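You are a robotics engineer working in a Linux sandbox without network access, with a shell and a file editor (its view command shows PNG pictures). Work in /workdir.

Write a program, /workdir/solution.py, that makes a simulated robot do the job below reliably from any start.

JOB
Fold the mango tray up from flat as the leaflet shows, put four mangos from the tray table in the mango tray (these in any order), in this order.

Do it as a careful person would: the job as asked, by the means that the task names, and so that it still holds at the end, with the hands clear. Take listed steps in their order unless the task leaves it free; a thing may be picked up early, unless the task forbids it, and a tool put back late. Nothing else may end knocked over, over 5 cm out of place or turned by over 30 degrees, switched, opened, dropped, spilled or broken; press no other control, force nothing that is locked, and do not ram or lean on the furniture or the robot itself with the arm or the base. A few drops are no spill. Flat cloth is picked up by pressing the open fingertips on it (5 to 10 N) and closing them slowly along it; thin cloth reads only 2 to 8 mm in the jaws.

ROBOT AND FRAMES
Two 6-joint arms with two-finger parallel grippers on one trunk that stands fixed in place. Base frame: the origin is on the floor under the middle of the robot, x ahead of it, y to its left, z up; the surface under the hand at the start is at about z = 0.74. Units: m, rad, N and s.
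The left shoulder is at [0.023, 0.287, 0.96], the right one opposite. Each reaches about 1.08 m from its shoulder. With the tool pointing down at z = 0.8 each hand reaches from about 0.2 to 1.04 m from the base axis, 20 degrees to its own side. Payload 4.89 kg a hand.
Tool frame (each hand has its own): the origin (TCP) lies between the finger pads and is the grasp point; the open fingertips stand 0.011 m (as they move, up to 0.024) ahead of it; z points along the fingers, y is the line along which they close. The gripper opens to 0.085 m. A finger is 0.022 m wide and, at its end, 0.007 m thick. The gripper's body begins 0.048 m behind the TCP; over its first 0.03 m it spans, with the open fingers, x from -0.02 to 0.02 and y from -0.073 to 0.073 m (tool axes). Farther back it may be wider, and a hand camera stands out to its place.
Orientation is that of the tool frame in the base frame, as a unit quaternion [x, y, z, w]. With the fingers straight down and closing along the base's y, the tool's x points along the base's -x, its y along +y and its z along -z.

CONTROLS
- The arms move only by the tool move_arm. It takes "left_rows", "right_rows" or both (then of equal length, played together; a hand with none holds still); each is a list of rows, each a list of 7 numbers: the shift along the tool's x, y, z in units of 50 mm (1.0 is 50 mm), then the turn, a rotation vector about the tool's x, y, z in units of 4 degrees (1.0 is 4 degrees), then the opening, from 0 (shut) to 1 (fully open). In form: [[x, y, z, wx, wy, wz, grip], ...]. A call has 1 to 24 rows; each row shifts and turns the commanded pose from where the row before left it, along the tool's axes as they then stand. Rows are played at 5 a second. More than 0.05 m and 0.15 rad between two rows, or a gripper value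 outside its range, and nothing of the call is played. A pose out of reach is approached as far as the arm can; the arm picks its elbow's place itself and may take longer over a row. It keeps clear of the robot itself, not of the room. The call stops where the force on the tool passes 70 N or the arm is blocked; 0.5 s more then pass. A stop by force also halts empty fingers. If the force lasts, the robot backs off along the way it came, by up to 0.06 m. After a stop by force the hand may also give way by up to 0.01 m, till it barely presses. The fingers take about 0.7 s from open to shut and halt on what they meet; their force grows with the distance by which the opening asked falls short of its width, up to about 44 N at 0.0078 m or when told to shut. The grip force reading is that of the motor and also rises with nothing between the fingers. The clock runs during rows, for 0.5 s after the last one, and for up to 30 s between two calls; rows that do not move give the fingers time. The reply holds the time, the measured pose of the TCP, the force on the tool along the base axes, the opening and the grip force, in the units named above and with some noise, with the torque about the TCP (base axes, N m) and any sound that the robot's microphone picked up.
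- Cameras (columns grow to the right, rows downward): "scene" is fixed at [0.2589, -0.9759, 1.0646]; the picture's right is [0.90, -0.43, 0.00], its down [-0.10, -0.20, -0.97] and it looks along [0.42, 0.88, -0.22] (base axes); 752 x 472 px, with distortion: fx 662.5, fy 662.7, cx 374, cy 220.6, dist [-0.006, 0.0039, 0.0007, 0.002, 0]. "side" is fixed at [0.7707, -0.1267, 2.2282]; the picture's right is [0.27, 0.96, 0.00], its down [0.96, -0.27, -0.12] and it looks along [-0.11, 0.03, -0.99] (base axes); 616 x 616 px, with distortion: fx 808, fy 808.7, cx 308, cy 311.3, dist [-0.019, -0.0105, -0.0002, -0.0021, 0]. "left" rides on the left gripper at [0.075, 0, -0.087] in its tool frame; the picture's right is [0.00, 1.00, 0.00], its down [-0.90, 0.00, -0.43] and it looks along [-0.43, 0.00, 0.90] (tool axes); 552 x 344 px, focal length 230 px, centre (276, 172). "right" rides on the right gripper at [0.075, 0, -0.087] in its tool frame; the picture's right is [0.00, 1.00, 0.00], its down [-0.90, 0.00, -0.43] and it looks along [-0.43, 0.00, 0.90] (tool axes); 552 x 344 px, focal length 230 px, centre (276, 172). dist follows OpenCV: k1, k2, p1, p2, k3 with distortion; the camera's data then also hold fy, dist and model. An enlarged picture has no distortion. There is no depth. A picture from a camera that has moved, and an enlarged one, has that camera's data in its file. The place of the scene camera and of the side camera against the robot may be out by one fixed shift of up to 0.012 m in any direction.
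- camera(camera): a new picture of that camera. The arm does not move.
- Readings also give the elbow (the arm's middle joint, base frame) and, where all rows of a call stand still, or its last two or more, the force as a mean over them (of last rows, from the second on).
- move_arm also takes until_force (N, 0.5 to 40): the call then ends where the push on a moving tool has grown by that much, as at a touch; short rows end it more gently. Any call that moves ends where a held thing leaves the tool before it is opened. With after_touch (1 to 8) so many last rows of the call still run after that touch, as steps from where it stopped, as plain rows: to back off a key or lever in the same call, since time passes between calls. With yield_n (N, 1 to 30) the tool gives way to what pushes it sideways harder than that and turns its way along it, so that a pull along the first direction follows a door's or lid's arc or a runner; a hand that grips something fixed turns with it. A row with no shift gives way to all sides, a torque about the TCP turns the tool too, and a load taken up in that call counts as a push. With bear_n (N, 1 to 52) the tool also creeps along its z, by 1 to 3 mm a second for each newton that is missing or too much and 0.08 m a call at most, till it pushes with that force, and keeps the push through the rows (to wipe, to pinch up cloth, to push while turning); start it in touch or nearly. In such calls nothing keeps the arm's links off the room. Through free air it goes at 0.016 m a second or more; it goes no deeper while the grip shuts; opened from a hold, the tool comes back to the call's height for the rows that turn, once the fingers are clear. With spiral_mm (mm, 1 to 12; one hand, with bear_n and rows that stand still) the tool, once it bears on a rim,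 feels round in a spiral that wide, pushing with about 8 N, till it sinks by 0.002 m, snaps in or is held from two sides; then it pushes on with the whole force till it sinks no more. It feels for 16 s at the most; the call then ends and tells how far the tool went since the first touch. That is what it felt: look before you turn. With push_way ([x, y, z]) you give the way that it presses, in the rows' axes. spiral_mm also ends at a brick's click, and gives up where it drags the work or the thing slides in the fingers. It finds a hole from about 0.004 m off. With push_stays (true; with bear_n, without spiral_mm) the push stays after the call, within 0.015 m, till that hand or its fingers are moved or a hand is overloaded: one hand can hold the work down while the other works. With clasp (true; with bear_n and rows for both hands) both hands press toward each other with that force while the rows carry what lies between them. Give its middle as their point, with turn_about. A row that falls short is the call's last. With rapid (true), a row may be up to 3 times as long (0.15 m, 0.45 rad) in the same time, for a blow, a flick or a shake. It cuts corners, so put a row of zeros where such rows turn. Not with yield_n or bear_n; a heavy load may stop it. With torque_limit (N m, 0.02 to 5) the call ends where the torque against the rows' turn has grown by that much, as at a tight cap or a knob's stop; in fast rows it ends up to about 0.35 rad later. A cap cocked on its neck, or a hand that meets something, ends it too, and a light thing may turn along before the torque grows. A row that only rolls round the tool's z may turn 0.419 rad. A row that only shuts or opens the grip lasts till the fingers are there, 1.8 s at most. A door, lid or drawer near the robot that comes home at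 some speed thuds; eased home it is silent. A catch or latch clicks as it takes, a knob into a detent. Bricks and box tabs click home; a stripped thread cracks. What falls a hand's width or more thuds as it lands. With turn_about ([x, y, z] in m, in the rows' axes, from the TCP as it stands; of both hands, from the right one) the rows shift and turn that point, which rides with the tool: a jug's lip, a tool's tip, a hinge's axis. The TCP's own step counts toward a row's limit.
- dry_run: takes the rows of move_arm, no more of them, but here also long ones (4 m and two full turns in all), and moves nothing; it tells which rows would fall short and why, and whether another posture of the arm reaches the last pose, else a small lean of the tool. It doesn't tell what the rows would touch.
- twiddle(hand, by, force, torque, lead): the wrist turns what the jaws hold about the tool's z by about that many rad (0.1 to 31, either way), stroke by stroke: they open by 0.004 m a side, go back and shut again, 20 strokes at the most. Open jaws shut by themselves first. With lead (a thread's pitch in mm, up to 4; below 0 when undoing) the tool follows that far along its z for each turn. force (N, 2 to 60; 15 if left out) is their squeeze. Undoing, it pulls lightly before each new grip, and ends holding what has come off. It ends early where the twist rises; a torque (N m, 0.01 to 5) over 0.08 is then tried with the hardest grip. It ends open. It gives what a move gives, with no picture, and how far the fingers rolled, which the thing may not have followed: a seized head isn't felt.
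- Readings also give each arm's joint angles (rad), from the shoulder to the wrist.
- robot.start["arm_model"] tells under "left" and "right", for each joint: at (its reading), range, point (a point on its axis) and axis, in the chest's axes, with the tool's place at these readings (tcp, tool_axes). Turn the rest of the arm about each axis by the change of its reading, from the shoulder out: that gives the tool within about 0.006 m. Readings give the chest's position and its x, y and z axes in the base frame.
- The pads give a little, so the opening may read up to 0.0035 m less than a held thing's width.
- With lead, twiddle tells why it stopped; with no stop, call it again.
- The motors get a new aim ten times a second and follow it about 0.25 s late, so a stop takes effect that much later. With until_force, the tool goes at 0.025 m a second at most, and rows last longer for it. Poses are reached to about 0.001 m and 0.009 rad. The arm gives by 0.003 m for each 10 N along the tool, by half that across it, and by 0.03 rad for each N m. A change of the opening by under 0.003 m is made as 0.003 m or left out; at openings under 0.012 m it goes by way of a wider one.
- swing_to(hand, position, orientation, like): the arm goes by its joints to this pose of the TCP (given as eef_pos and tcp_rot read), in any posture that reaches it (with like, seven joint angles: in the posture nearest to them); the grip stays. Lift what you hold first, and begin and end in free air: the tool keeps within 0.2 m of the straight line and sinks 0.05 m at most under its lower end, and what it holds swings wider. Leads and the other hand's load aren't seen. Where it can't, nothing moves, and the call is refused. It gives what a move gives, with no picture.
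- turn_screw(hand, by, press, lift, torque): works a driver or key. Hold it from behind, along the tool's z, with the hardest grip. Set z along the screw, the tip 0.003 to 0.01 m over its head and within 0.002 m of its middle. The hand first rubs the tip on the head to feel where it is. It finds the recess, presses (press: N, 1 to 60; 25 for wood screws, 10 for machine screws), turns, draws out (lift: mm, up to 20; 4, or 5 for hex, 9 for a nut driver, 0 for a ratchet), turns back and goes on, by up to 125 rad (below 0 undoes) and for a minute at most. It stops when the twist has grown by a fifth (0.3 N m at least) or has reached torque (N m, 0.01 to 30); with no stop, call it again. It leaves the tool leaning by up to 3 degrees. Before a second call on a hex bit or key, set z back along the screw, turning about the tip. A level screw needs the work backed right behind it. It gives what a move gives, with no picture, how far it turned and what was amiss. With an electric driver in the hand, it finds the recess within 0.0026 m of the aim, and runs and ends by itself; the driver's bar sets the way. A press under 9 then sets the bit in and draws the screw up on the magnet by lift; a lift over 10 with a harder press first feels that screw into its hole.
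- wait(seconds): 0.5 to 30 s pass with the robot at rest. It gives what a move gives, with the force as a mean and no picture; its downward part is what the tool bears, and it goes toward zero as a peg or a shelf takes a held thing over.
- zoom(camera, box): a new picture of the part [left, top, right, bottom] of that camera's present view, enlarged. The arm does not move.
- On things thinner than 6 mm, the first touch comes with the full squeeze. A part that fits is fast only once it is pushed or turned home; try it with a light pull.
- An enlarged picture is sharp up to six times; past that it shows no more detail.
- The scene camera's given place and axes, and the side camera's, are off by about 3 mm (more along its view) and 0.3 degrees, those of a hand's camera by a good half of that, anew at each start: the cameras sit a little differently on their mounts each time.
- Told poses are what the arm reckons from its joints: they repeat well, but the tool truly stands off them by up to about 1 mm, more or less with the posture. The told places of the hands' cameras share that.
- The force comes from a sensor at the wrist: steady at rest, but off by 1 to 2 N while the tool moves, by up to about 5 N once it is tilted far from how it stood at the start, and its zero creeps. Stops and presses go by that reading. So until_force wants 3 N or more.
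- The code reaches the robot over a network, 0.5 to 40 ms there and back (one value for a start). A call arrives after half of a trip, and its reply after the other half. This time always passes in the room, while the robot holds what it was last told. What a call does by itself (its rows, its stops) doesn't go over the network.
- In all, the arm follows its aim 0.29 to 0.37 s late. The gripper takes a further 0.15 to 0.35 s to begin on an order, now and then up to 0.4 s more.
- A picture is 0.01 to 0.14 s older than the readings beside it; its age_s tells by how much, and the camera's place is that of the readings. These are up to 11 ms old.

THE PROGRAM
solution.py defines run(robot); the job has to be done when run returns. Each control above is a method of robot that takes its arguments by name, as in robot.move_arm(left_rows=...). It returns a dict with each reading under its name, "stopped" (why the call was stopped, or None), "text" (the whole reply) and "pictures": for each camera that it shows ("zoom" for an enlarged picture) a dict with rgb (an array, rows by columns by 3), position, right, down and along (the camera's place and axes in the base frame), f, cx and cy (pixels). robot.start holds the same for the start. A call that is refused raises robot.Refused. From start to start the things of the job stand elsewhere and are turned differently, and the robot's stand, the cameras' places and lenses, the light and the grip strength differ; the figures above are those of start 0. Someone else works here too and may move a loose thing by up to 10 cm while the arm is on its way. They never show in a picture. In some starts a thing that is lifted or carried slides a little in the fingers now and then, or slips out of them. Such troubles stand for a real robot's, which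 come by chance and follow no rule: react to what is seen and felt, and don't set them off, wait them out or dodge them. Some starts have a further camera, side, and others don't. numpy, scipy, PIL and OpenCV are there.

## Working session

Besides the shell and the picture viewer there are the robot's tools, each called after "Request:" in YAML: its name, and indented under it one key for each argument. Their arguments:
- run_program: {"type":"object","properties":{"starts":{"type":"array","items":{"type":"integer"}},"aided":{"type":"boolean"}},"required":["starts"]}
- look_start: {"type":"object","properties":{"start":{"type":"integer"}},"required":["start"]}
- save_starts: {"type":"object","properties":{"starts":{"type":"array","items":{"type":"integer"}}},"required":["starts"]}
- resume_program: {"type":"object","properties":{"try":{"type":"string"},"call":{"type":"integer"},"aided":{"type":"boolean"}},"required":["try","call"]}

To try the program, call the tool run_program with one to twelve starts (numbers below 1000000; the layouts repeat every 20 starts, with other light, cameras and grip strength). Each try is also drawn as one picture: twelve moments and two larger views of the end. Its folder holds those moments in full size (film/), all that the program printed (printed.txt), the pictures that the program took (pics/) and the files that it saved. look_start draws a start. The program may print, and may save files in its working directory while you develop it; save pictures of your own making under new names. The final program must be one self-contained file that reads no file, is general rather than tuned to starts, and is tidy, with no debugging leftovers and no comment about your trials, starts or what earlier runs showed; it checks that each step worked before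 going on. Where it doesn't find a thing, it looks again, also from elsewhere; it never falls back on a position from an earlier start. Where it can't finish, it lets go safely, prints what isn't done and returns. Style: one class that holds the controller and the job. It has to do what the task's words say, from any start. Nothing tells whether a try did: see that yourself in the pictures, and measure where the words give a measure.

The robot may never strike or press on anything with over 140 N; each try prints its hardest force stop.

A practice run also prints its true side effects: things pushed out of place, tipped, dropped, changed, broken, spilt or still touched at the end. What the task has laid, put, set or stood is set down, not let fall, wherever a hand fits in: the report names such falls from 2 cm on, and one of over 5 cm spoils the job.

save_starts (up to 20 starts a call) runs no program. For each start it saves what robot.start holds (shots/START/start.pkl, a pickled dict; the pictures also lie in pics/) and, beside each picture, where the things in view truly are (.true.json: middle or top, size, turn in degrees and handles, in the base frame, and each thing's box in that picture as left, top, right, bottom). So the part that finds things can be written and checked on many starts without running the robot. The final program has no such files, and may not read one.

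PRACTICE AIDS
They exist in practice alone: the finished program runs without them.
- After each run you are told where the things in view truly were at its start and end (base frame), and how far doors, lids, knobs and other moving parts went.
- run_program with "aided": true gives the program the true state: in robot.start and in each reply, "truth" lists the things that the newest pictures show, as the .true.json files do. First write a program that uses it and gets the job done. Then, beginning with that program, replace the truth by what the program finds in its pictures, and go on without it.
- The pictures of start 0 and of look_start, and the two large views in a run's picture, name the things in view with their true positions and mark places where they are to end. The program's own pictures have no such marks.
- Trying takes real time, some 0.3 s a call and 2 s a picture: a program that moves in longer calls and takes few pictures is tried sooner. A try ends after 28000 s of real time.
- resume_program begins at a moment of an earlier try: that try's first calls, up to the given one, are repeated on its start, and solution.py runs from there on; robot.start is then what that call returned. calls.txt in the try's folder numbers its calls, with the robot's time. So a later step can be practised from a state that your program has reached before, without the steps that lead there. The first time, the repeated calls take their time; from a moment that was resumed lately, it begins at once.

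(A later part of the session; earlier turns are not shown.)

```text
truly, parts that move: mango tray right back ear turns from 90 (shut) to 0 (open) degrees: 0 at the start, -78.9 to 90 on the way, 89.6 at the end; mango tray left outer wall turns from 90 (shut) to 0 (open) degrees: 0 at the start, -0.4 to 90.4 on the way, 89.6 at the end; mango tray left wall top turns from 90 (shut) to 0 (open) degrees: 0 at the start, -0.3 to 91.5 on the way, 90.5 at the end; mango tray left back ear turns from 90 (shut) to 0 (open) degrees: 0.1 at the start, -78.9 to 90 on the way, 89.6 at the end; mango tray left inner wall turns from 90 (shut) to 0 (open) degrees: 0 at the start, 0 to 136.5 on the way, 88.9 at the end; mango tray right inner wall turns from 90 (shut) to 0 (open) degrees: 0 at the start, 0 to 136.9 on the way, 90.5 at the end; mango tray right wall top turns from 90 (shut) to 0 (open) degrees: 0 at the start, -0.5 to 91.7 on the way, 88.9 at the end; mango tray right outer wall turns from 90 (shut) to 0 (open) degrees: 0 at the start, 0 to 90.4 on the way, 89.6 at the end
The tray is folded and holds four mangos.

start 47190: the program ran to its end; ended at 426 s after 272 calls; force stops 0; side effects: none; picture: runs/070_start47190/film.png
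truly, at the start (base frame, m): mango tray middle [0.569, -0.137, 0.741], turned 100.0 degrees; mango middle [0.61, -0.489, 0.765], turned -31.0 degrees; mango tray inside top [0.565, -0.138, 0.743], turned 100.0 degrees; mango middle [0.754, 0.157, 0.765], turned 22.0 degrees; mango middle [0.438, -0.476, 0.765], turned 1.0 degrees; mango middle [0.437, 0.297, 0.765], turned -17.0 degrees; mango tray left wall top middle [0.606, -0.355, 0.741], turned to 0.0 degrees (shut 90.0, open 0.0); mango tray left outer wall middle [0.599, -0.317, 0.741], turned to 0.0 degrees (shut 90.0, open 0.0); mango tray left inner wall middle [0.612, -0.392, 0.741], turned to 0.0 degrees (shut 90.0, open 0.0); mango tray left back ear middle [0.491, -0.333, 0.741], turned to 0.0 degrees (shut 90.0, open 0.0); mango tray left front ear middle [0.707, -0.296, 0.741], turned to 0.0 degrees (shut 90.0, open 0.0); mango tray right outer wall middle [0.538, 0.043, 0.741], turned to 0.0 degrees (shut 90.0, open 0.0); mango tray right wall top middle [0.532, 0.081, 0.741], turned to 0.0 degrees (shut 90.0, open 0.0); mango tray right inner wall middle [0.526, 0.118, 0.741], turned to 0.0 degrees (shut 90.0, open 0.0); mango tray right front ear middle [0.647, 0.059, 0.741], turned to 0.0 degrees (shut 90.0, open 0.0); mango tray right back ear middle [0.431, 0.022, 0.741], turned to 0.0 degrees (shut 90.0, open 0.0)
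truly, at the end (base frame, m): mango tray middle [0.573, -0.133, 0.741], turned 100.0 degrees; mango middle [0.584, -0.182, 0.769], turned 12.0 degrees; mango tray inside top [0.569, -0.134, 0.743], turned 100.0 degrees; mango middle [0.551, -0.025, 0.769], turned 8.0 degrees; mango middle [0.587, -0.24, 0.768], turned 10.0 degrees; mango middle [0.569, -0.106, 0.768], turned 12.0 degrees; mango tray right wall top middle [0.547, 0.01, 0.811], turned to 87.2 degrees (shut 90.0, open 0.0); mango tray left wall top middle [0.599, -0.276, 0.811], turned to 88.6 degrees (shut 90.0, open 0.0); mango tray right inner wall middle [0.547, 0.006, 0.777], turned to 92.2 degrees (shut 90.0, open 0.0); mango tray right outer wall middle [0.546, 0.013, 0.776], turned to 89.6 degrees (shut 90.0, open 0.0); mango tray left back ear middle [0.558, -0.283, 0.775], turned to 89.6 degrees (shut 90.0, open 0.0); mango tray right back ear middle [0.505, 0.002, 0.775], turned to 89.6 degrees (shut 90.0, open 0.0); mango tray left inner wall middle [0.598, -0.272, 0.777], turned to 90.8 degrees (shut 90.0, open 0.0); mango tray left outer wall middle [0.599, -0.279, 0.776], turned to 89.6 degrees (shut 90.0, open 0.0); mango tray right front ear middle [0.588, 0.017, 0.775], turned to 89.6 degrees (shut 90.0, open 0.0); mango tray left front ear middle [0.64, -0.268, 0.775], turned to 89.6 degrees (shut 90.0, open 0.0)
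truly, parts that move: mango tray left wall top turns from 90 (shut) to 0 (open) degrees: 0 at the start, -0.4 to 89.7 on the way, 88.6 at the end; mango tray left outer wall turns from 90 (shut) to 0 (open) degrees: 0 at the start, -0.2 to 90.5 on the way, 89.6 at the end; mango tray left inner wall turns from 90 (shut) to 0 (open) degrees: 0 at the start, 0 to 134.9 on the way, 90.8 at the end; mango tray left back ear turns from 90 (shut) to 0 (open) degrees: 0 at the start, -76.6 to 90.1 on the way, 89.6 at the end; mango tray left front ear turns from 90 (shut) to 0 (open) degrees: 0 at the start, -78.9 to 90.1 on the way, 89.6 at the end; mango tray right outer wall turns from 90 (shut) to 0 (open) degrees: 0 at the start, 0 to 90.5 on the way, 89.6 at the end; mango tray right wall top turns from 90 (shut) to 0 (open) degrees: 0 at the start, -0.5 to 89 on the way, 87.2 at the end; mango tray right inner wall turns from 90 (shut) to 0 (open) degrees: 0 at the start, 0 to 124.8 on the way, 92.2 at the end
The tray is folded and holds four mangos.

start 58211: the program ran to its end; ended at 219 s after 134 calls; force stops 0; side effects: none; picture: runs/070_start58211/film.png
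truly, at the start (base frame, m): mango tray middle [0.55, -0.036, 0.741], turned -104.0 degrees; mango middle [0.773, 0.346, 0.765], turned 32.0 degrees; mango tray inside top [0.554, -0.037, 0.743], turned -104.0 degrees; mango middle [0.712, -0.309, 0.765], turned -21.0 degrees; mango middle [0.523, 0.292, 0.765], turned -5.0 degrees; mango middle [0.525, -0.403, 0.765], turned -24.0 degrees; mango tray left outer wall middle [0.593, 0.142, 0.741], turned to 0.0 degrees (shut 90.0, open 0.0); mango tray left front ear middle [0.486, 0.165, 0.741], turned to 0.0 degrees (shut 90.0, open 0.0); mango tray left wall top middle [0.602, 0.178, 0.741], turned to 0.0 degrees (shut 90.0, open 0.0); mango tray left inner wall middle [0.611, 0.215, 0.741], turned to 0.0 degrees (shut 90.0, open 0.0); mango tray right outer wall middle [0.507, -0.214, 0.741], turned to 0.0 degrees (shut 90.0, open 0.0); mango tray right wall top middle [0.498, -0.251, 0.741], turned to 0.0 degrees (shut 90.0, open 0.0); mango tray right inner wall middle [0.489, -0.287, 0.741], turned to 0.0 degrees (shut 90.0, open 0.0); mango tray left back ear middle [0.699, 0.113, 0.741], turned to 0.0 degrees (shut 90.0, open 0.0); mango tray right back ear middle [0.614, -0.237, 0.741], turned to 0.0 degrees (shut 90.0, open 0.0); mango tray right front ear middle [0.401, -0.185, 0.741], turned to 0.0 degrees (shut 90.0, open 0.0)
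truly, at the end (base frame, m): mango tray middle [0.548, -0.035, 0.741], turned -104.0 degrees; mango middle [0.531, 0.33, 0.765], turned -6.0 degrees; mango tray inside top [0.552, -0.036, 0.743], turned -104.0 degrees; mango middle [0.712, -0.309, 0.765], turned -21.0 degrees; mango middle [0.773, 0.346, 0.765], turned 32.0 degrees; mango middle [0.525, -0.403, 0.765], turned -24.0 degrees; mango tray right back ear middle [0.605, -0.227, 0.772], turned to -37.6 degrees (shut 90.0, open 0.0); mango tray left front ear middle [0.484, 0.166, 0.742], turned to 0.0 degrees (shut 90.0, open 0.0); mango tray right wall top middle [0.495, -0.25, 0.742], turned to -0.0 degrees (shut 90.0, open 0.0); mango tray right outer wall middle [0.504, -0.213, 0.742], turned to 0.0 degrees (shut 90.0, open 0.0); mango tray right inner wall middle [0.486, -0.286, 0.742], turned to -0.0 degrees (shut 90.0, open 0.0); mango tray left outer wall middle [0.592, 0.142, 0.742], turned to 0.0 degrees (shut 90.0, open 0.0); mango tray left wall top middle [0.601, 0.179, 0.742], turned to -0.0 degrees (shut 90.0, open 0.0); mango tray right front ear middle [0.398, -0.184, 0.742], turned to 0.0 degrees (shut 90.0, open 0.0); mango tray left inner wall middle [0.609, 0.215, 0.742], turned to -0.0 degrees (shut 90.0, open 0.0); mango tray left back ear middle [0.687, 0.108, 0.772], turned to -37.6 degrees (shut 90.0, open 0.0)
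truly, parts that move: mango tray left outer wall turns from 90 (shut) to 0 (open) degrees: 0 at the start, 0 to 0 on the way, 0 at the end; mango tray left front ear turns from 90 (shut) to 0 (open) degrees: 0 at the start, 0 to 0 on the way, 0 at the end; mango tray left wall top turns from 90 (shut) to 0 (open) degrees: 0 at the start, 0 to 0 on the way, -0 at the end; mango tray left inner wall turns from 90 (shut) to 0 (open) degrees: 0 at the start, 0 to 0 on the way, -0 at the end; mango tray right outer wall turns from 90 (shut) to 0 (open) degrees: 0 at the start, 0 to 0 on the way, 0 at the end; mango tray right wall top turns from 90 (shut) to 0 (open) degrees: 0 at the start, 0 to 0 on the way, -0 at the end; mango tray right inner wall turns from 90 (shut) to 0 (open) degrees: 0 at the start, 0 to 0 on the way, -0 at the end; mango tray left back ear turns from 90 (shut) to 0 (open) degrees: 0 at the start, -78.8 to 0 on the way, -37.6 at the end
Folding the front wall: the wall was not under the finger.
Folding the front wall: the wall was not under the finger.
Folding the front wall: the wall was not under the finger.
Folding the front wall: the wall was not under the finger.
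Folding the front wall: the wall was not under the finger.
Giving up, the tray is not folded and the mangos are not packed: the front wall could not be folded.

start 69333: the program ran to its end; ended at 410 s after 258 calls; force stops 0; side effects: none; picture: runs/070_start69333/film.png
truly, at the start (base frame, m): mango tray middle [0.572, -0.054, 0.741], turned -116.0 degrees; mango middle [0.54, -0.45, 0.765], turned 22.0 degrees; mango tray inside top [0.576, -0.056, 0.743], turned -116.0 degrees; mango middle [0.548, 0.259, 0.765], turned -4.0 degrees; mango middle [0.724, -0.425, 0.765], turned -5.0 degrees; mango middle [0.748, 0.352, 0.765], turned 3.0 degrees; mango tray left front ear middle [0.553, 0.156, 0.741], turned to 0.0 degrees (shut 90.0, open 0.0); mango tray left outer wall middle [0.653, 0.11, 0.741], turned to 0.0 degrees (shut 90.0, open 0.0); mango tray left wall top middle [0.669, 0.145, 0.741], turned to 0.0 degrees (shut 90.0, open 0.0); mango tray right back ear middle [0.592, -0.264, 0.741], turned to 0.0 degrees (shut 90.0, open 0.0); mango tray left inner wall middle [0.686, 0.178, 0.741], turned to 0.0 degrees (shut 90.0, open 0.0); mango tray front wall middle [0.473, -0.005, 0.741], turned to 0.0 degrees (shut 90.0, open 0.0); mango tray left back ear middle [0.75, 0.06, 0.741], turned to 0.0 degrees (shut 90.0, open 0.0); mango tray right outer wall middle [0.492, -0.218, 0.741], turned to 0.0 degrees (shut 90.0, open 0.0); mango tray right wall top middle [0.476, -0.253, 0.741], turned to 0.0 degrees (shut 90.0, open 0.0); mango tray back wall middle [0.672, -0.103, 0.741], turned to 0.0 degrees (shut 90.0, open 0.0)
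truly, at the end (base frame, m): mango tray middle [0.575, -0.055, 0.741], turned -116.0 degrees; mango middle [0.621, 0.043, 0.769], turned -24.0 degrees; mango tray inside top [0.579, -0.057, 0.743], turned -116.0 degrees; mango middle [0.521, -0.152, 0.768], turned -25.0 degrees; mango middle [0.553, -0.102, 0.769], turned -27.0 degrees; mango middle [0.586, -0.026, 0.768], turned -27.0 degrees; mango tray right wall top middle [0.512, -0.186, 0.811], turned to 88.2 degrees (shut 90.0, open 0.0); mango tray left wall top middle [0.639, 0.075, 0.811], turned to 88.3 degrees (shut 90.0, open 0.0); mango tray right inner wall middle [0.513, -0.182, 0.777], turned to 91.2 degrees (shut 90.0, open 0.0); mango tray right outer wall middle [0.51, -0.189, 0.776], turned to 89.6 degrees (shut 90.0, open 0.0); mango tray right back ear middle [0.55, -0.204, 0.775], turned to 89.6 degrees (shut 90.0, open 0.0); mango tray right front ear middle [0.474, -0.167, 0.775], turned to 89.6 degrees (shut 90.0, open 0.0); mango tray left front ear middle [0.601, 0.094, 0.775], turned to 89.6 degrees (shut 90.0, open 0.0); mango tray left inner wall middle [0.637, 0.072, 0.777], turned to 91.1 degrees (shut 90.0, open 0.0); mango tray front wall middle [0.506, -0.021, 0.776], turned to 89.3 degrees (shut 90.0, open 0.0); mango tray left outer wall middle [0.64, 0.078, 0.776], turned to 89.6 degrees (shut 90.0, open 0.0)
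truly, parts that move: mango tray left front ear turns from 90 (shut) to 0 (open) degrees: 0 at the start, -76 to 90 on the way, 89.6 at the end; mango tray left outer wall turns from 90 (shut) to 0 (open) degrees: 0 at the start, 0 to 90.5 on the way, 89.6 at the end; mango tray left wall top turns from 90 (shut) to 0 (open) degrees: 0 at the start, -0.3 to 90.1 on the way, 88.3 at the end; mango tray right back ear turns from 90 (shut) to 0 (open) degrees: 0 at the start, -78.9 to 90.1 on the way, 89.6 at the end; mango tray left inner wall turns from 90 (shut) to 0 (open) degrees: 0 at the start, 0 to 124.8 on the way, 91.1 at the end; mango tray front wall turns from 90 (shut) to 0 (open) degrees: 0 at the start, 0 to 161.1 on the way, 89.3 at the end; mango tray left back ear turns from 90 (shut) to 0 (open) degrees: 0 at the start, -78.9 to 90 on the way, 89.6 at the end; mango tray right outer wall turns from 90 (shut) to 0 (open) degrees: 0 at the start, 0 to 90.4 on the way, 89.6 at the end
The tray is folded and holds four mangos.

start 70455: the program ran to its end; ended at 455 s after 290 calls; force stops 0; side effects: none; picture: runs/070_start70455/film.png
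truly, at the start (base frame, m): mango tray middle [0.518, -0.058, 0.741], turned -68.0 degrees; mango middle [0.533, 0.365, 0.765], turned -23.0 degrees; mango tray inside top [0.521, -0.057, 0.743], turned -68.0 degrees; mango middle [0.68, -0.389, 0.765], turned -12.0 degrees; mango middle [0.461, 0.251, 0.765], turned -3.0 degrees; mango middle [0.482, -0.468, 0.765], turned -4.0 degrees; mango tray right outer wall middle [0.585, -0.228, 0.742], turned to 0.0 degrees (shut 90.0, open 0.0); mango tray right wall top middle [0.599, -0.263, 0.742], turned to -0.0 degrees (shut 90.0, open 0.0); mango tray right inner wall middle [0.613, -0.298, 0.742], turned to -0.0 degrees (shut 90.0, open 0.0); mango tray right front ear middle [0.482, -0.266, 0.742], turned to 0.0 degrees (shut 90.0, open 0.0); mango tray right back ear middle [0.686, -0.184, 0.742], turned to 0.0 degrees (shut 90.0, open 0.0); mango tray left back ear middle [0.553, 0.15, 0.741], turned to -0.0 degrees (shut 90.0, open 0.0); mango tray left inner wall middle [0.422, 0.182, 0.742], turned to 0.0 degrees (shut 90.0, open 0.0); mango tray left wall top middle [0.436, 0.147, 0.742], turned to 0.0 degrees (shut 90.0, open 0.0); mango tray left outer wall middle [0.45, 0.112, 0.742], turned to 0.0 degrees (shut 90.0, open 0.0); mango tray front wall middle [0.414, -0.099, 0.741], turned to 0.0 degrees (shut 90.0, open 0.0)
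truly, at the end (base frame, m): mango tray middle [0.523, -0.056, 0.741], turned -67.0 degrees; mango middle [0.478, 0.043, 0.768], turned 25.0 degrees; mango tray inside top [0.526, -0.055, 0.743], turned -67.0 degrees; mango middle [0.565, -0.159, 0.769], turned 23.0 degrees; mango middle [0.537, -0.105, 0.769], turned 21.0 degrees; mango middle [0.508, -0.029, 0.768], turned 20.0 degrees; mango tray left wall top middle [0.467, 0.078, 0.811], turned to 89.3 degrees (shut 90.0, open 0.0); mango tray right wall top middle [0.578, -0.191, 0.811], turned to 89.0 degrees (shut 90.0, open 0.0); mango tray left inner wall middle [0.469, 0.074, 0.777], turned to 90.1 degrees (shut 90.0, open 0.0); mango tray left outer wall middle [0.466, 0.081, 0.776], turned to 89.6 degrees (shut 90.0, open 0.0); mango tray left back ear middle [0.506, 0.094, 0.775], turned to 89.6 degrees (shut 90.0, open 0.0); mango tray left front ear middle [0.428, 0.061, 0.775], turned to 89.6 degrees (shut 90.0, open 0.0); mango tray right front ear middle [0.54, -0.207, 0.775], turned to 89.6 degrees (shut 90.0, open 0.0); mango tray right inner wall middle [0.577, -0.187, 0.777], turned to 90.4 degrees (shut 90.0, open 0.0); mango tray right outer wall middle [0.58, -0.194, 0.776], turned to 89.6 degrees (shut 90.0, open 0.0); mango tray front wall middle [0.452, -0.086, 0.776], turned to 89.3 degrees (shut 90.0, open 0.0)
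truly, parts that move: mango tray right outer wall turns from 90 (shut) to 0 (open) degrees: 0 at the start, 0 to 90.5 on the way, 89.6 at the end; mango tray right wall top turns from 90 (shut) to 0 (open) degrees: -0 at the start, -0.3 to 90.1 on the way, 89 at the end; mango tray right inner wall turns from 90 (shut) to 0 (open) degrees: -0 at the start, -0 to 138.4 on the way, 90.4 at the end; mango tray right front ear turns from 90 (shut) to 0 (open) degrees: 0 at the start, -77.7 to 90.1 on the way, 89.6 at the end; mango tray right back ear turns from 90 (shut) to 0 (open) degrees: 0 at the start, -41 to 90.1 on the way, 89.6 at the end; mango tray left back ear turns from 90 (shut) to 0 (open) degrees: -0 at the start, -41 to 90.2 on the way, 89.6 at the end; mango tray left inner wall turns from 90 (shut) to 0 (open) degrees: 0 at the start, 0 to 124 on the way, 90.1 at the end; mango tray left wall top turns from 90 (shut) to 0 (open) degrees: 0 at the start, -0.5 to 91.4 on the way, 89.3 at the end
The tray is folded and holds four mangos.

start 81577: the program ran to its end; ended at 407 s after 262 calls; force stops 0; side effects: none; picture: runs/070_start81577/film.png
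truly, at the start (base frame, m): mango tray middle [0.738, -0.074, 0.741], turned 81.0 degrees; mango middle [0.646, -0.464, 0.765], turned 42.0 degrees; mango tray inside top [0.734, -0.074, 0.743], turned 81.0 degrees; mango middle [0.652, 0.293, 0.765], turned 0.0 degrees; mango middle [0.922, 0.196, 0.765], turned 31.0 degrees; mango middle [0.836, -0.448, 0.765], turned -12.0 degrees; mango tray left inner wall middle [0.698, -0.33, 0.741], turned to 0.0 degrees (shut 90.0, open 0.0); mango tray left wall top middle [0.704, -0.293, 0.741], turned to 0.0 degrees (shut 90.0, open 0.0); mango tray left back ear middle [0.602, -0.235, 0.741], turned to 0.0 degrees (shut 90.0, open 0.0); mango tray left outer wall middle [0.71, -0.255, 0.741], turned to 0.0 degrees (shut 90.0, open 0.0); mango tray left front ear middle [0.819, -0.269, 0.741], turned to 0.0 degrees (shut 90.0, open 0.0); mango tray right back ear middle [0.657, 0.12, 0.741], turned to 0.0 degrees (shut 90.0, open 0.0); mango tray back wall middle [0.628, -0.057, 0.741], turned to 0.0 degrees (shut 90.0, open 0.0); mango tray right outer wall middle [0.766, 0.106, 0.741], turned to 0.0 degrees (shut 90.0, open 0.0); mango tray right wall top middle [0.772, 0.144, 0.741], turned to 0.0 degrees (shut 90.0, open 0.0); mango tray right inner wall middle [0.778, 0.181, 0.741], turned to 0.0 degrees (shut 90.0, open 0.0)
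truly, at the end (base frame, m): mango tray middle [0.739, -0.077, 0.741], turned 80.0 degrees; mango middle [0.754, 0.03, 0.768], turned -1.0 degrees; mango tray inside top [0.735, -0.076, 0.743], turned 80.0 degrees; mango middle [0.718, -0.185, 0.769], turned -11.0 degrees; mango middle [0.749, -0.027, 0.769], turned -10.0 degrees; mango middle [0.728, -0.105, 0.768], turned -8.0 degrees; mango tray left wall top middle [0.714, -0.22, 0.811], turned to 88.4 degrees (shut 90.0, open 0.0); mango tray right wall top middle [0.765, 0.066, 0.811], turned to 88.7 degrees (shut 90.0, open 0.0); mango tray left inner wall middle [0.715, -0.216, 0.777], turned to 91.0 degrees (shut 90.0, open 0.0); mango tray left outer wall middle [0.713, -0.223, 0.776], turned to 89.6 degrees (shut 90.0, open 0.0); mango tray left back ear middle [0.673, -0.213, 0.775], turned to 89.6 degrees (shut 90.0, open 0.0); mango tray right back ear middle [0.723, 0.073, 0.775], turned to 89.6 degrees (shut 90.0, open 0.0); mango tray right inner wall middle [0.764, 0.062, 0.777], turned to 90.7 degrees (shut 90.0, open 0.0); mango tray left front ear middle [0.755, -0.227, 0.775], turned to 89.6 degrees (shut 90.0, open 0.0); mango tray right outer wall middle [0.765, 0.069, 0.776], turned to 89.6 degrees (shut 90.0, open 0.0); mango tray right front ear middle [0.806, 0.059, 0.775], turned to 89.6 degrees (shut 90.0, open 0.0)
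truly, parts that move: mango tray left inner wall turns from 90 (shut) to 0 (open) degrees: 0 at the start, 0 to 138.6 on the way, 91 at the end; mango tray left wall top turns from 90 (shut) to 0 (open) degrees: 0 at the start, -0.3 to 90.3 on the way, 88.4 at the end; mango tray left back ear turns from 90 (shut) to 0 (open) degrees: 0 at the start, -78.8 to 90.1 on the way, 89.6 at the end; mango tray left outer wall turns from 90 (shut) to 0 (open) degrees: 0 at the start, -0.6 to 90.4 on the way, 89.6 at the end; mango tray left front ear turns from 90 (shut) to 0 (open) degrees: 0 at the start, -78.1 to 90.1 on the way, 89.6 at the end; mango tray right back ear turns from 90 (shut) to 0 (open) degrees: 0 at the start, -78.8 to 90.2 on the way, 89.6 at the end; mango tray back wall turns from 90 (shut) to 0 (open) degrees: 0 at the start, 0 to 162 on the way, 89.3 at the end; mango tray right outer wall turns from 90 (shut) to 0 (open) degrees: 0 at the start, 0 to 90.4 on the way, 89.6 at the end
The tray is folded and holds four mangos.

start 92685: the program ran to its end; ended at 408 s after 256 calls; force stops 0; side effects: none; picture: runs/070_start92685/film.png
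truly, at the start (base frame, m): mango tray middle [0.706, 0.069, 0.741], turned -64.0 degrees; mango middle [0.78, -0.311, 0.765], turned 25.0 degrees; mango tray inside top [0.709, 0.071, 0.743], turned -64.0 degrees; mango middle [0.573, -0.32, 0.765], turned -14.0 degrees; mango middle [0.559, 0.42, 0.765], turned -28.0 degrees; mango middle [0.772, 0.482, 0.765], turned -15.0 degrees; mango tray left front ear middle [0.529, 0.184, 0.741], turned to 0.0 degrees (shut 90.0, open 0.0); mango tray right front ear middle [0.685, -0.14, 0.741], turned to 0.0 degrees (shut 90.0, open 0.0); mango tray left wall top middle [0.61, 0.268, 0.741], turned to 0.0 degrees (shut 90.0, open 0.0); mango tray left inner wall middle [0.594, 0.302, 0.741], turned to 0.0 degrees (shut 90.0, open 0.0); mango tray left outer wall middle [0.626, 0.234, 0.741], turned to 0.0 degrees (shut 90.0, open 0.0); mango tray front wall middle [0.606, 0.021, 0.741], turned to 0.0 degrees (shut 90.0, open 0.0); mango tray left back ear middle [0.726, 0.279, 0.741], turned to 0.0 degrees (shut 90.0, open 0.0); mango tray right outer wall middle [0.785, -0.095, 0.741], turned to 0.0 degrees (shut 90.0, open 0.0); mango tray right wall top middle [0.802, -0.129, 0.741], turned to 0.0 degrees (shut 90.0, open 0.0); mango tray right inner wall middle [0.818, -0.163, 0.741], turned to 0.0 degrees (shut 90.0, open 0.0)
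truly, at the end (base frame, m): mango tray middle [0.714, 0.071, 0.741], turned -63.0 degrees; mango middle [0.66, 0.165, 0.768], turned 33.0 degrees; mango tray inside top [0.717, 0.073, 0.743], turned -63.0 degrees; mango middle [0.762, -0.028, 0.769], turned 28.0 degrees; mango middle [0.688, 0.114, 0.769], turned 29.0 degrees; mango middle [0.724, 0.043, 0.768], turned 29.0 degrees; mango tray left wall top middle [0.648, 0.2, 0.811], turned to 87.7 degrees (shut 90.0, open 0.0); mango tray right wall top middle [0.78, -0.059, 0.811], turned to 85.5 degrees (shut 90.0, open 0.0); mango tray left inner wall middle [0.65, 0.197, 0.777], turned to 91.7 degrees (shut 90.0, open 0.0); mango tray left outer wall middle [0.647, 0.203, 0.776], turned to 89.6 degrees (shut 90.0, open 0.0); mango tray left back ear middle [0.686, 0.219, 0.775], turned to 89.6 degrees (shut 90.0, open 0.0); mango tray left front ear middle [0.611, 0.181, 0.775], turned to 89.6 degrees (shut 90.0, open 0.0); mango tray right front ear middle [0.742, -0.078, 0.775], turned to 89.6 degrees (shut 90.0, open 0.0); mango tray front wall middle [0.645, 0.036, 0.776], turned to 89.3 degrees (shut 90.0, open 0.0); mango tray right inner wall middle [0.778, -0.055, 0.777], turned to 93.8 degrees (shut 90.0, open 0.0); mango tray right outer wall middle [0.781, -0.062, 0.776], turned to 89.6 degrees (shut 90.0, open 0.0)
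truly, parts that move: mango tray left front ear turns from 90 (shut) to 0 (open) degrees: 0 at the start, -78.8 to 90.2 on the way, 89.6 at the end; mango tray right front ear turns from 90 (shut) to 0 (open) degrees: 0 at the start, -78.8 to 90.1 on the way, 89.6 at the end; mango tray left wall top turns from 90 (shut) to 0 (open) degrees: 0 at the start, -0.4 to 89.1 on the way, 87.7 at the end; mango tray left inner wall turns from 90 (shut) to 0 (open) degrees: 0 at the start, 0 to 128.6 on the way, 91.7 at the end; mango tray left outer wall turns from 90 (shut) to 0 (open) degrees: 0 at the start, 0 to 90.4 on the way, 89.6 at the end; mango tray front wall turns from 90 (shut) to 0 (open) degrees: 0 at the start, 0 to 161.9 on the way, 89.3 at the end; mango tray left back ear turns from 90 (shut) to 0 (open) degrees: 0 at the start, -78.2 to 90 on the way, 89.6 at the end; mango tray right outer wall turns from 90 (shut) to 0 (open) degrees: 0 at the start, -0.4 to 90.4 on the way, 89.6 at the end
The tray is folded and holds four mangos.

start 13707: the program ran to its end; ended at 414 s after 266 calls; force stops 0; side effects: none; picture: runs/070_start13707/film.png
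truly, at the start (base frame, m): mango tray middle [0.618, -0.008, 0.741], turned -69.0 degrees; mango middle [0.525, 0.337, 0.765], turned -3.0 degrees; mango tray inside top [0.622, -0.006, 0.743], turned -69.0 degrees; mango middle [0.721, -0.381, 0.765], turned 11.0 degrees; mango middle [0.539, -0.357, 0.765], turned 19.0 degrees; mango middle [0.808, 0.328, 0.765], turned -32.0 degrees; mango tray right front ear middle [0.582, -0.215, 0.741], turned to 0.0 degrees (shut 90.0, open 0.0); mango tray right outer wall middle [0.685, -0.178, 0.741], turned to 0.0 degrees (shut 90.0, open 0.0); mango tray right wall top middle [0.699, -0.213, 0.741], turned to 0.0 degrees (shut 90.0, open 0.0); mango tray left outer wall middle [0.552, 0.163, 0.741], turned to 0.0 degrees (shut 90.0, open 0.0); mango tray left wall top middle [0.538, 0.198, 0.741], turned to 0.0 degrees (shut 90.0, open 0.0); mango tray left inner wall middle [0.525, 0.233, 0.741], turned to 0.0 degrees (shut 90.0, open 0.0); mango tray right inner wall middle [0.712, -0.248, 0.741], turned to 0.0 degrees (shut 90.0, open 0.0); mango tray left back ear middle [0.655, 0.2, 0.741], turned to 0.0 degrees (shut 90.0, open 0.0); mango tray front wall middle [0.515, -0.048, 0.741], turned to 0.0 degrees (shut 90.0, open 0.0); mango tray left front ear middle [0.451, 0.12, 0.741], turned to 0.0 degrees (shut 90.0, open 0.0)
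truly, at the end (base frame, m): mango tray middle [0.62, -0.011, 0.741], turned -69.0 degrees; mango middle [0.579, 0.09, 0.768], turned 24.0 degrees; mango tray inside top [0.623, -0.009, 0.743], turned -69.0 degrees; mango middle [0.651, -0.116, 0.769], turned 18.0 degrees; mango middle [0.597, 0.033, 0.769], turned 24.0 degrees; mango middle [0.629, -0.043, 0.768], turned 22.0 degrees; mango tray left wall top middle [0.567, 0.125, 0.811], turned to 89.2 degrees (shut 90.0, open 0.0); mango tray right wall top middle [0.672, -0.146, 0.811], turned to 89.0 degrees (shut 90.0, open 0.0); mango tray left inner wall middle [0.569, 0.121, 0.777], turned to 90.3 degrees (shut 90.0, open 0.0); mango tray left outer wall middle [0.566, 0.128, 0.776], turned to 89.6 degrees (shut 90.0, open 0.0); mango tray left back ear middle [0.606, 0.14, 0.775], turned to 89.6 degrees (shut 90.0, open 0.0); mango tray right front ear middle [0.633, -0.161, 0.775], turned to 89.6 degrees (shut 90.0, open 0.0); mango tray left front ear middle [0.528, 0.11, 0.775], turned to 89.6 degrees (shut 90.0, open 0.0); mango tray right inner wall middle [0.67, -0.143, 0.777], turned to 90.4 degrees (shut 90.0, open 0.0); mango tray right outer wall middle [0.673, -0.149, 0.776], turned to 89.6 degrees (shut 90.0, open 0.0); mango tray front wall middle [0.548, -0.038, 0.776], turned to 89.3 degrees (shut 90.0, open 0.0)
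truly, parts that move: mango tray right front ear turns from 90 (shut) to 0 (open) degrees: 0 at the start, -78.8 to 90.1 on the way, 89.6 at the end; mango tray right outer wall turns from 90 (shut) to 0 (open) degrees: 0 at the start, -0.5 to 90.4 on the way, 89.6 at the end; mango tray right wall top turns from 90 (shut) to 0 (open) degrees: 0 at the start, -0.4 to 91.9 on the way, 89 at the end; mango tray left outer wall turns from 90 (shut) to 0 (open) degrees: 0 at the start, 0 to 90.4 on the way, 89.6 at the end; mango tray left wall top turns from 90 (shut) to 0 (open) degrees: 0 at the start, -0.4 to 90.8 on the way, 89.2 at the end; mango tray left inner wall turns from 90 (shut) to 0 (open) degrees: 0 at the start, 0 to 132.1 on the way, 90.3 at the end; mango tray right inner wall turns from 90 (shut) to 0 (open) degrees: 0 at the start, -0.1 to 138.6 on the way, 90.4 at the end; mango tray left back ear turns from 90 (shut) to 0 (open) degrees: 0 at the start, -78.7 to 90 on the way, 89.6 at the end
The tray is folded and holds four mangos.
```

```bash
cd /workdir; md5sum solution.py dev/job.py dev/job_v7.py; ls runs/070_start58211 runs/070_start58211/pics | head -80; cat runs/070_start58211/printed.txt
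```

```text
5ea76c0048c2cac5962182aeb3f0e8f9  solution.py
5ea76c0048c2cac5962182aeb3f0e8f9  dev/job.py
5ea76c0048c2cac5962182aeb3f0e8f9  dev/job_v7.py
runs/070_start58211:
calls.txt
film
film.png
pics
printed.txt
solution.py

runs/070_start58211/pics:
000_left.json
000_left.png
000_right.json
000_right.png
000_scene.json
000_scene.png
000_side.json
000_side.png
002_left.json
002_left.png
003_right.json
003_right.png
005_left.json
005_left.png
021_left.json
021_left.png
022_right.json
022_right.png
024_left.json
024_left.png
025_right.json
025_right.png
051_left.json
051_left.png
052_right.json
052_right.png
054_left.json
054_left.png
055_right.json
055_right.png
073_left.json
073_left.png
074_right.json
074_right.png
077_left.json
077_left.png
078_right.json
078_right.png
097_left.json
097_left.png
098_right.json
098_right.png
100_left.json
100_left.png
101_right.json
101_right.png
118_left.json
118_left.png
119_right.json
119_right.png
121_left.json
121_left.png
122_right.json
122_right.png
140_left.json
140_left.png
141_right.json
141_right.png
143_left.json
143_left.png
144_right.json
144_right.png
160_left.json
160_left.png
161_right.json
161_right.png
Folding the front wall: the wall was not under the finger.
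Folding the front wall: the wall was not under the finger.
Folding the front wall: the wall was not under the finger.
Folding the front wall: the wall was not under the finger.
Folding the front wall: the wall was not under the finger.
Giving up, the tray is not folded and the mangos are not packed: the front wall could not be folded.
```

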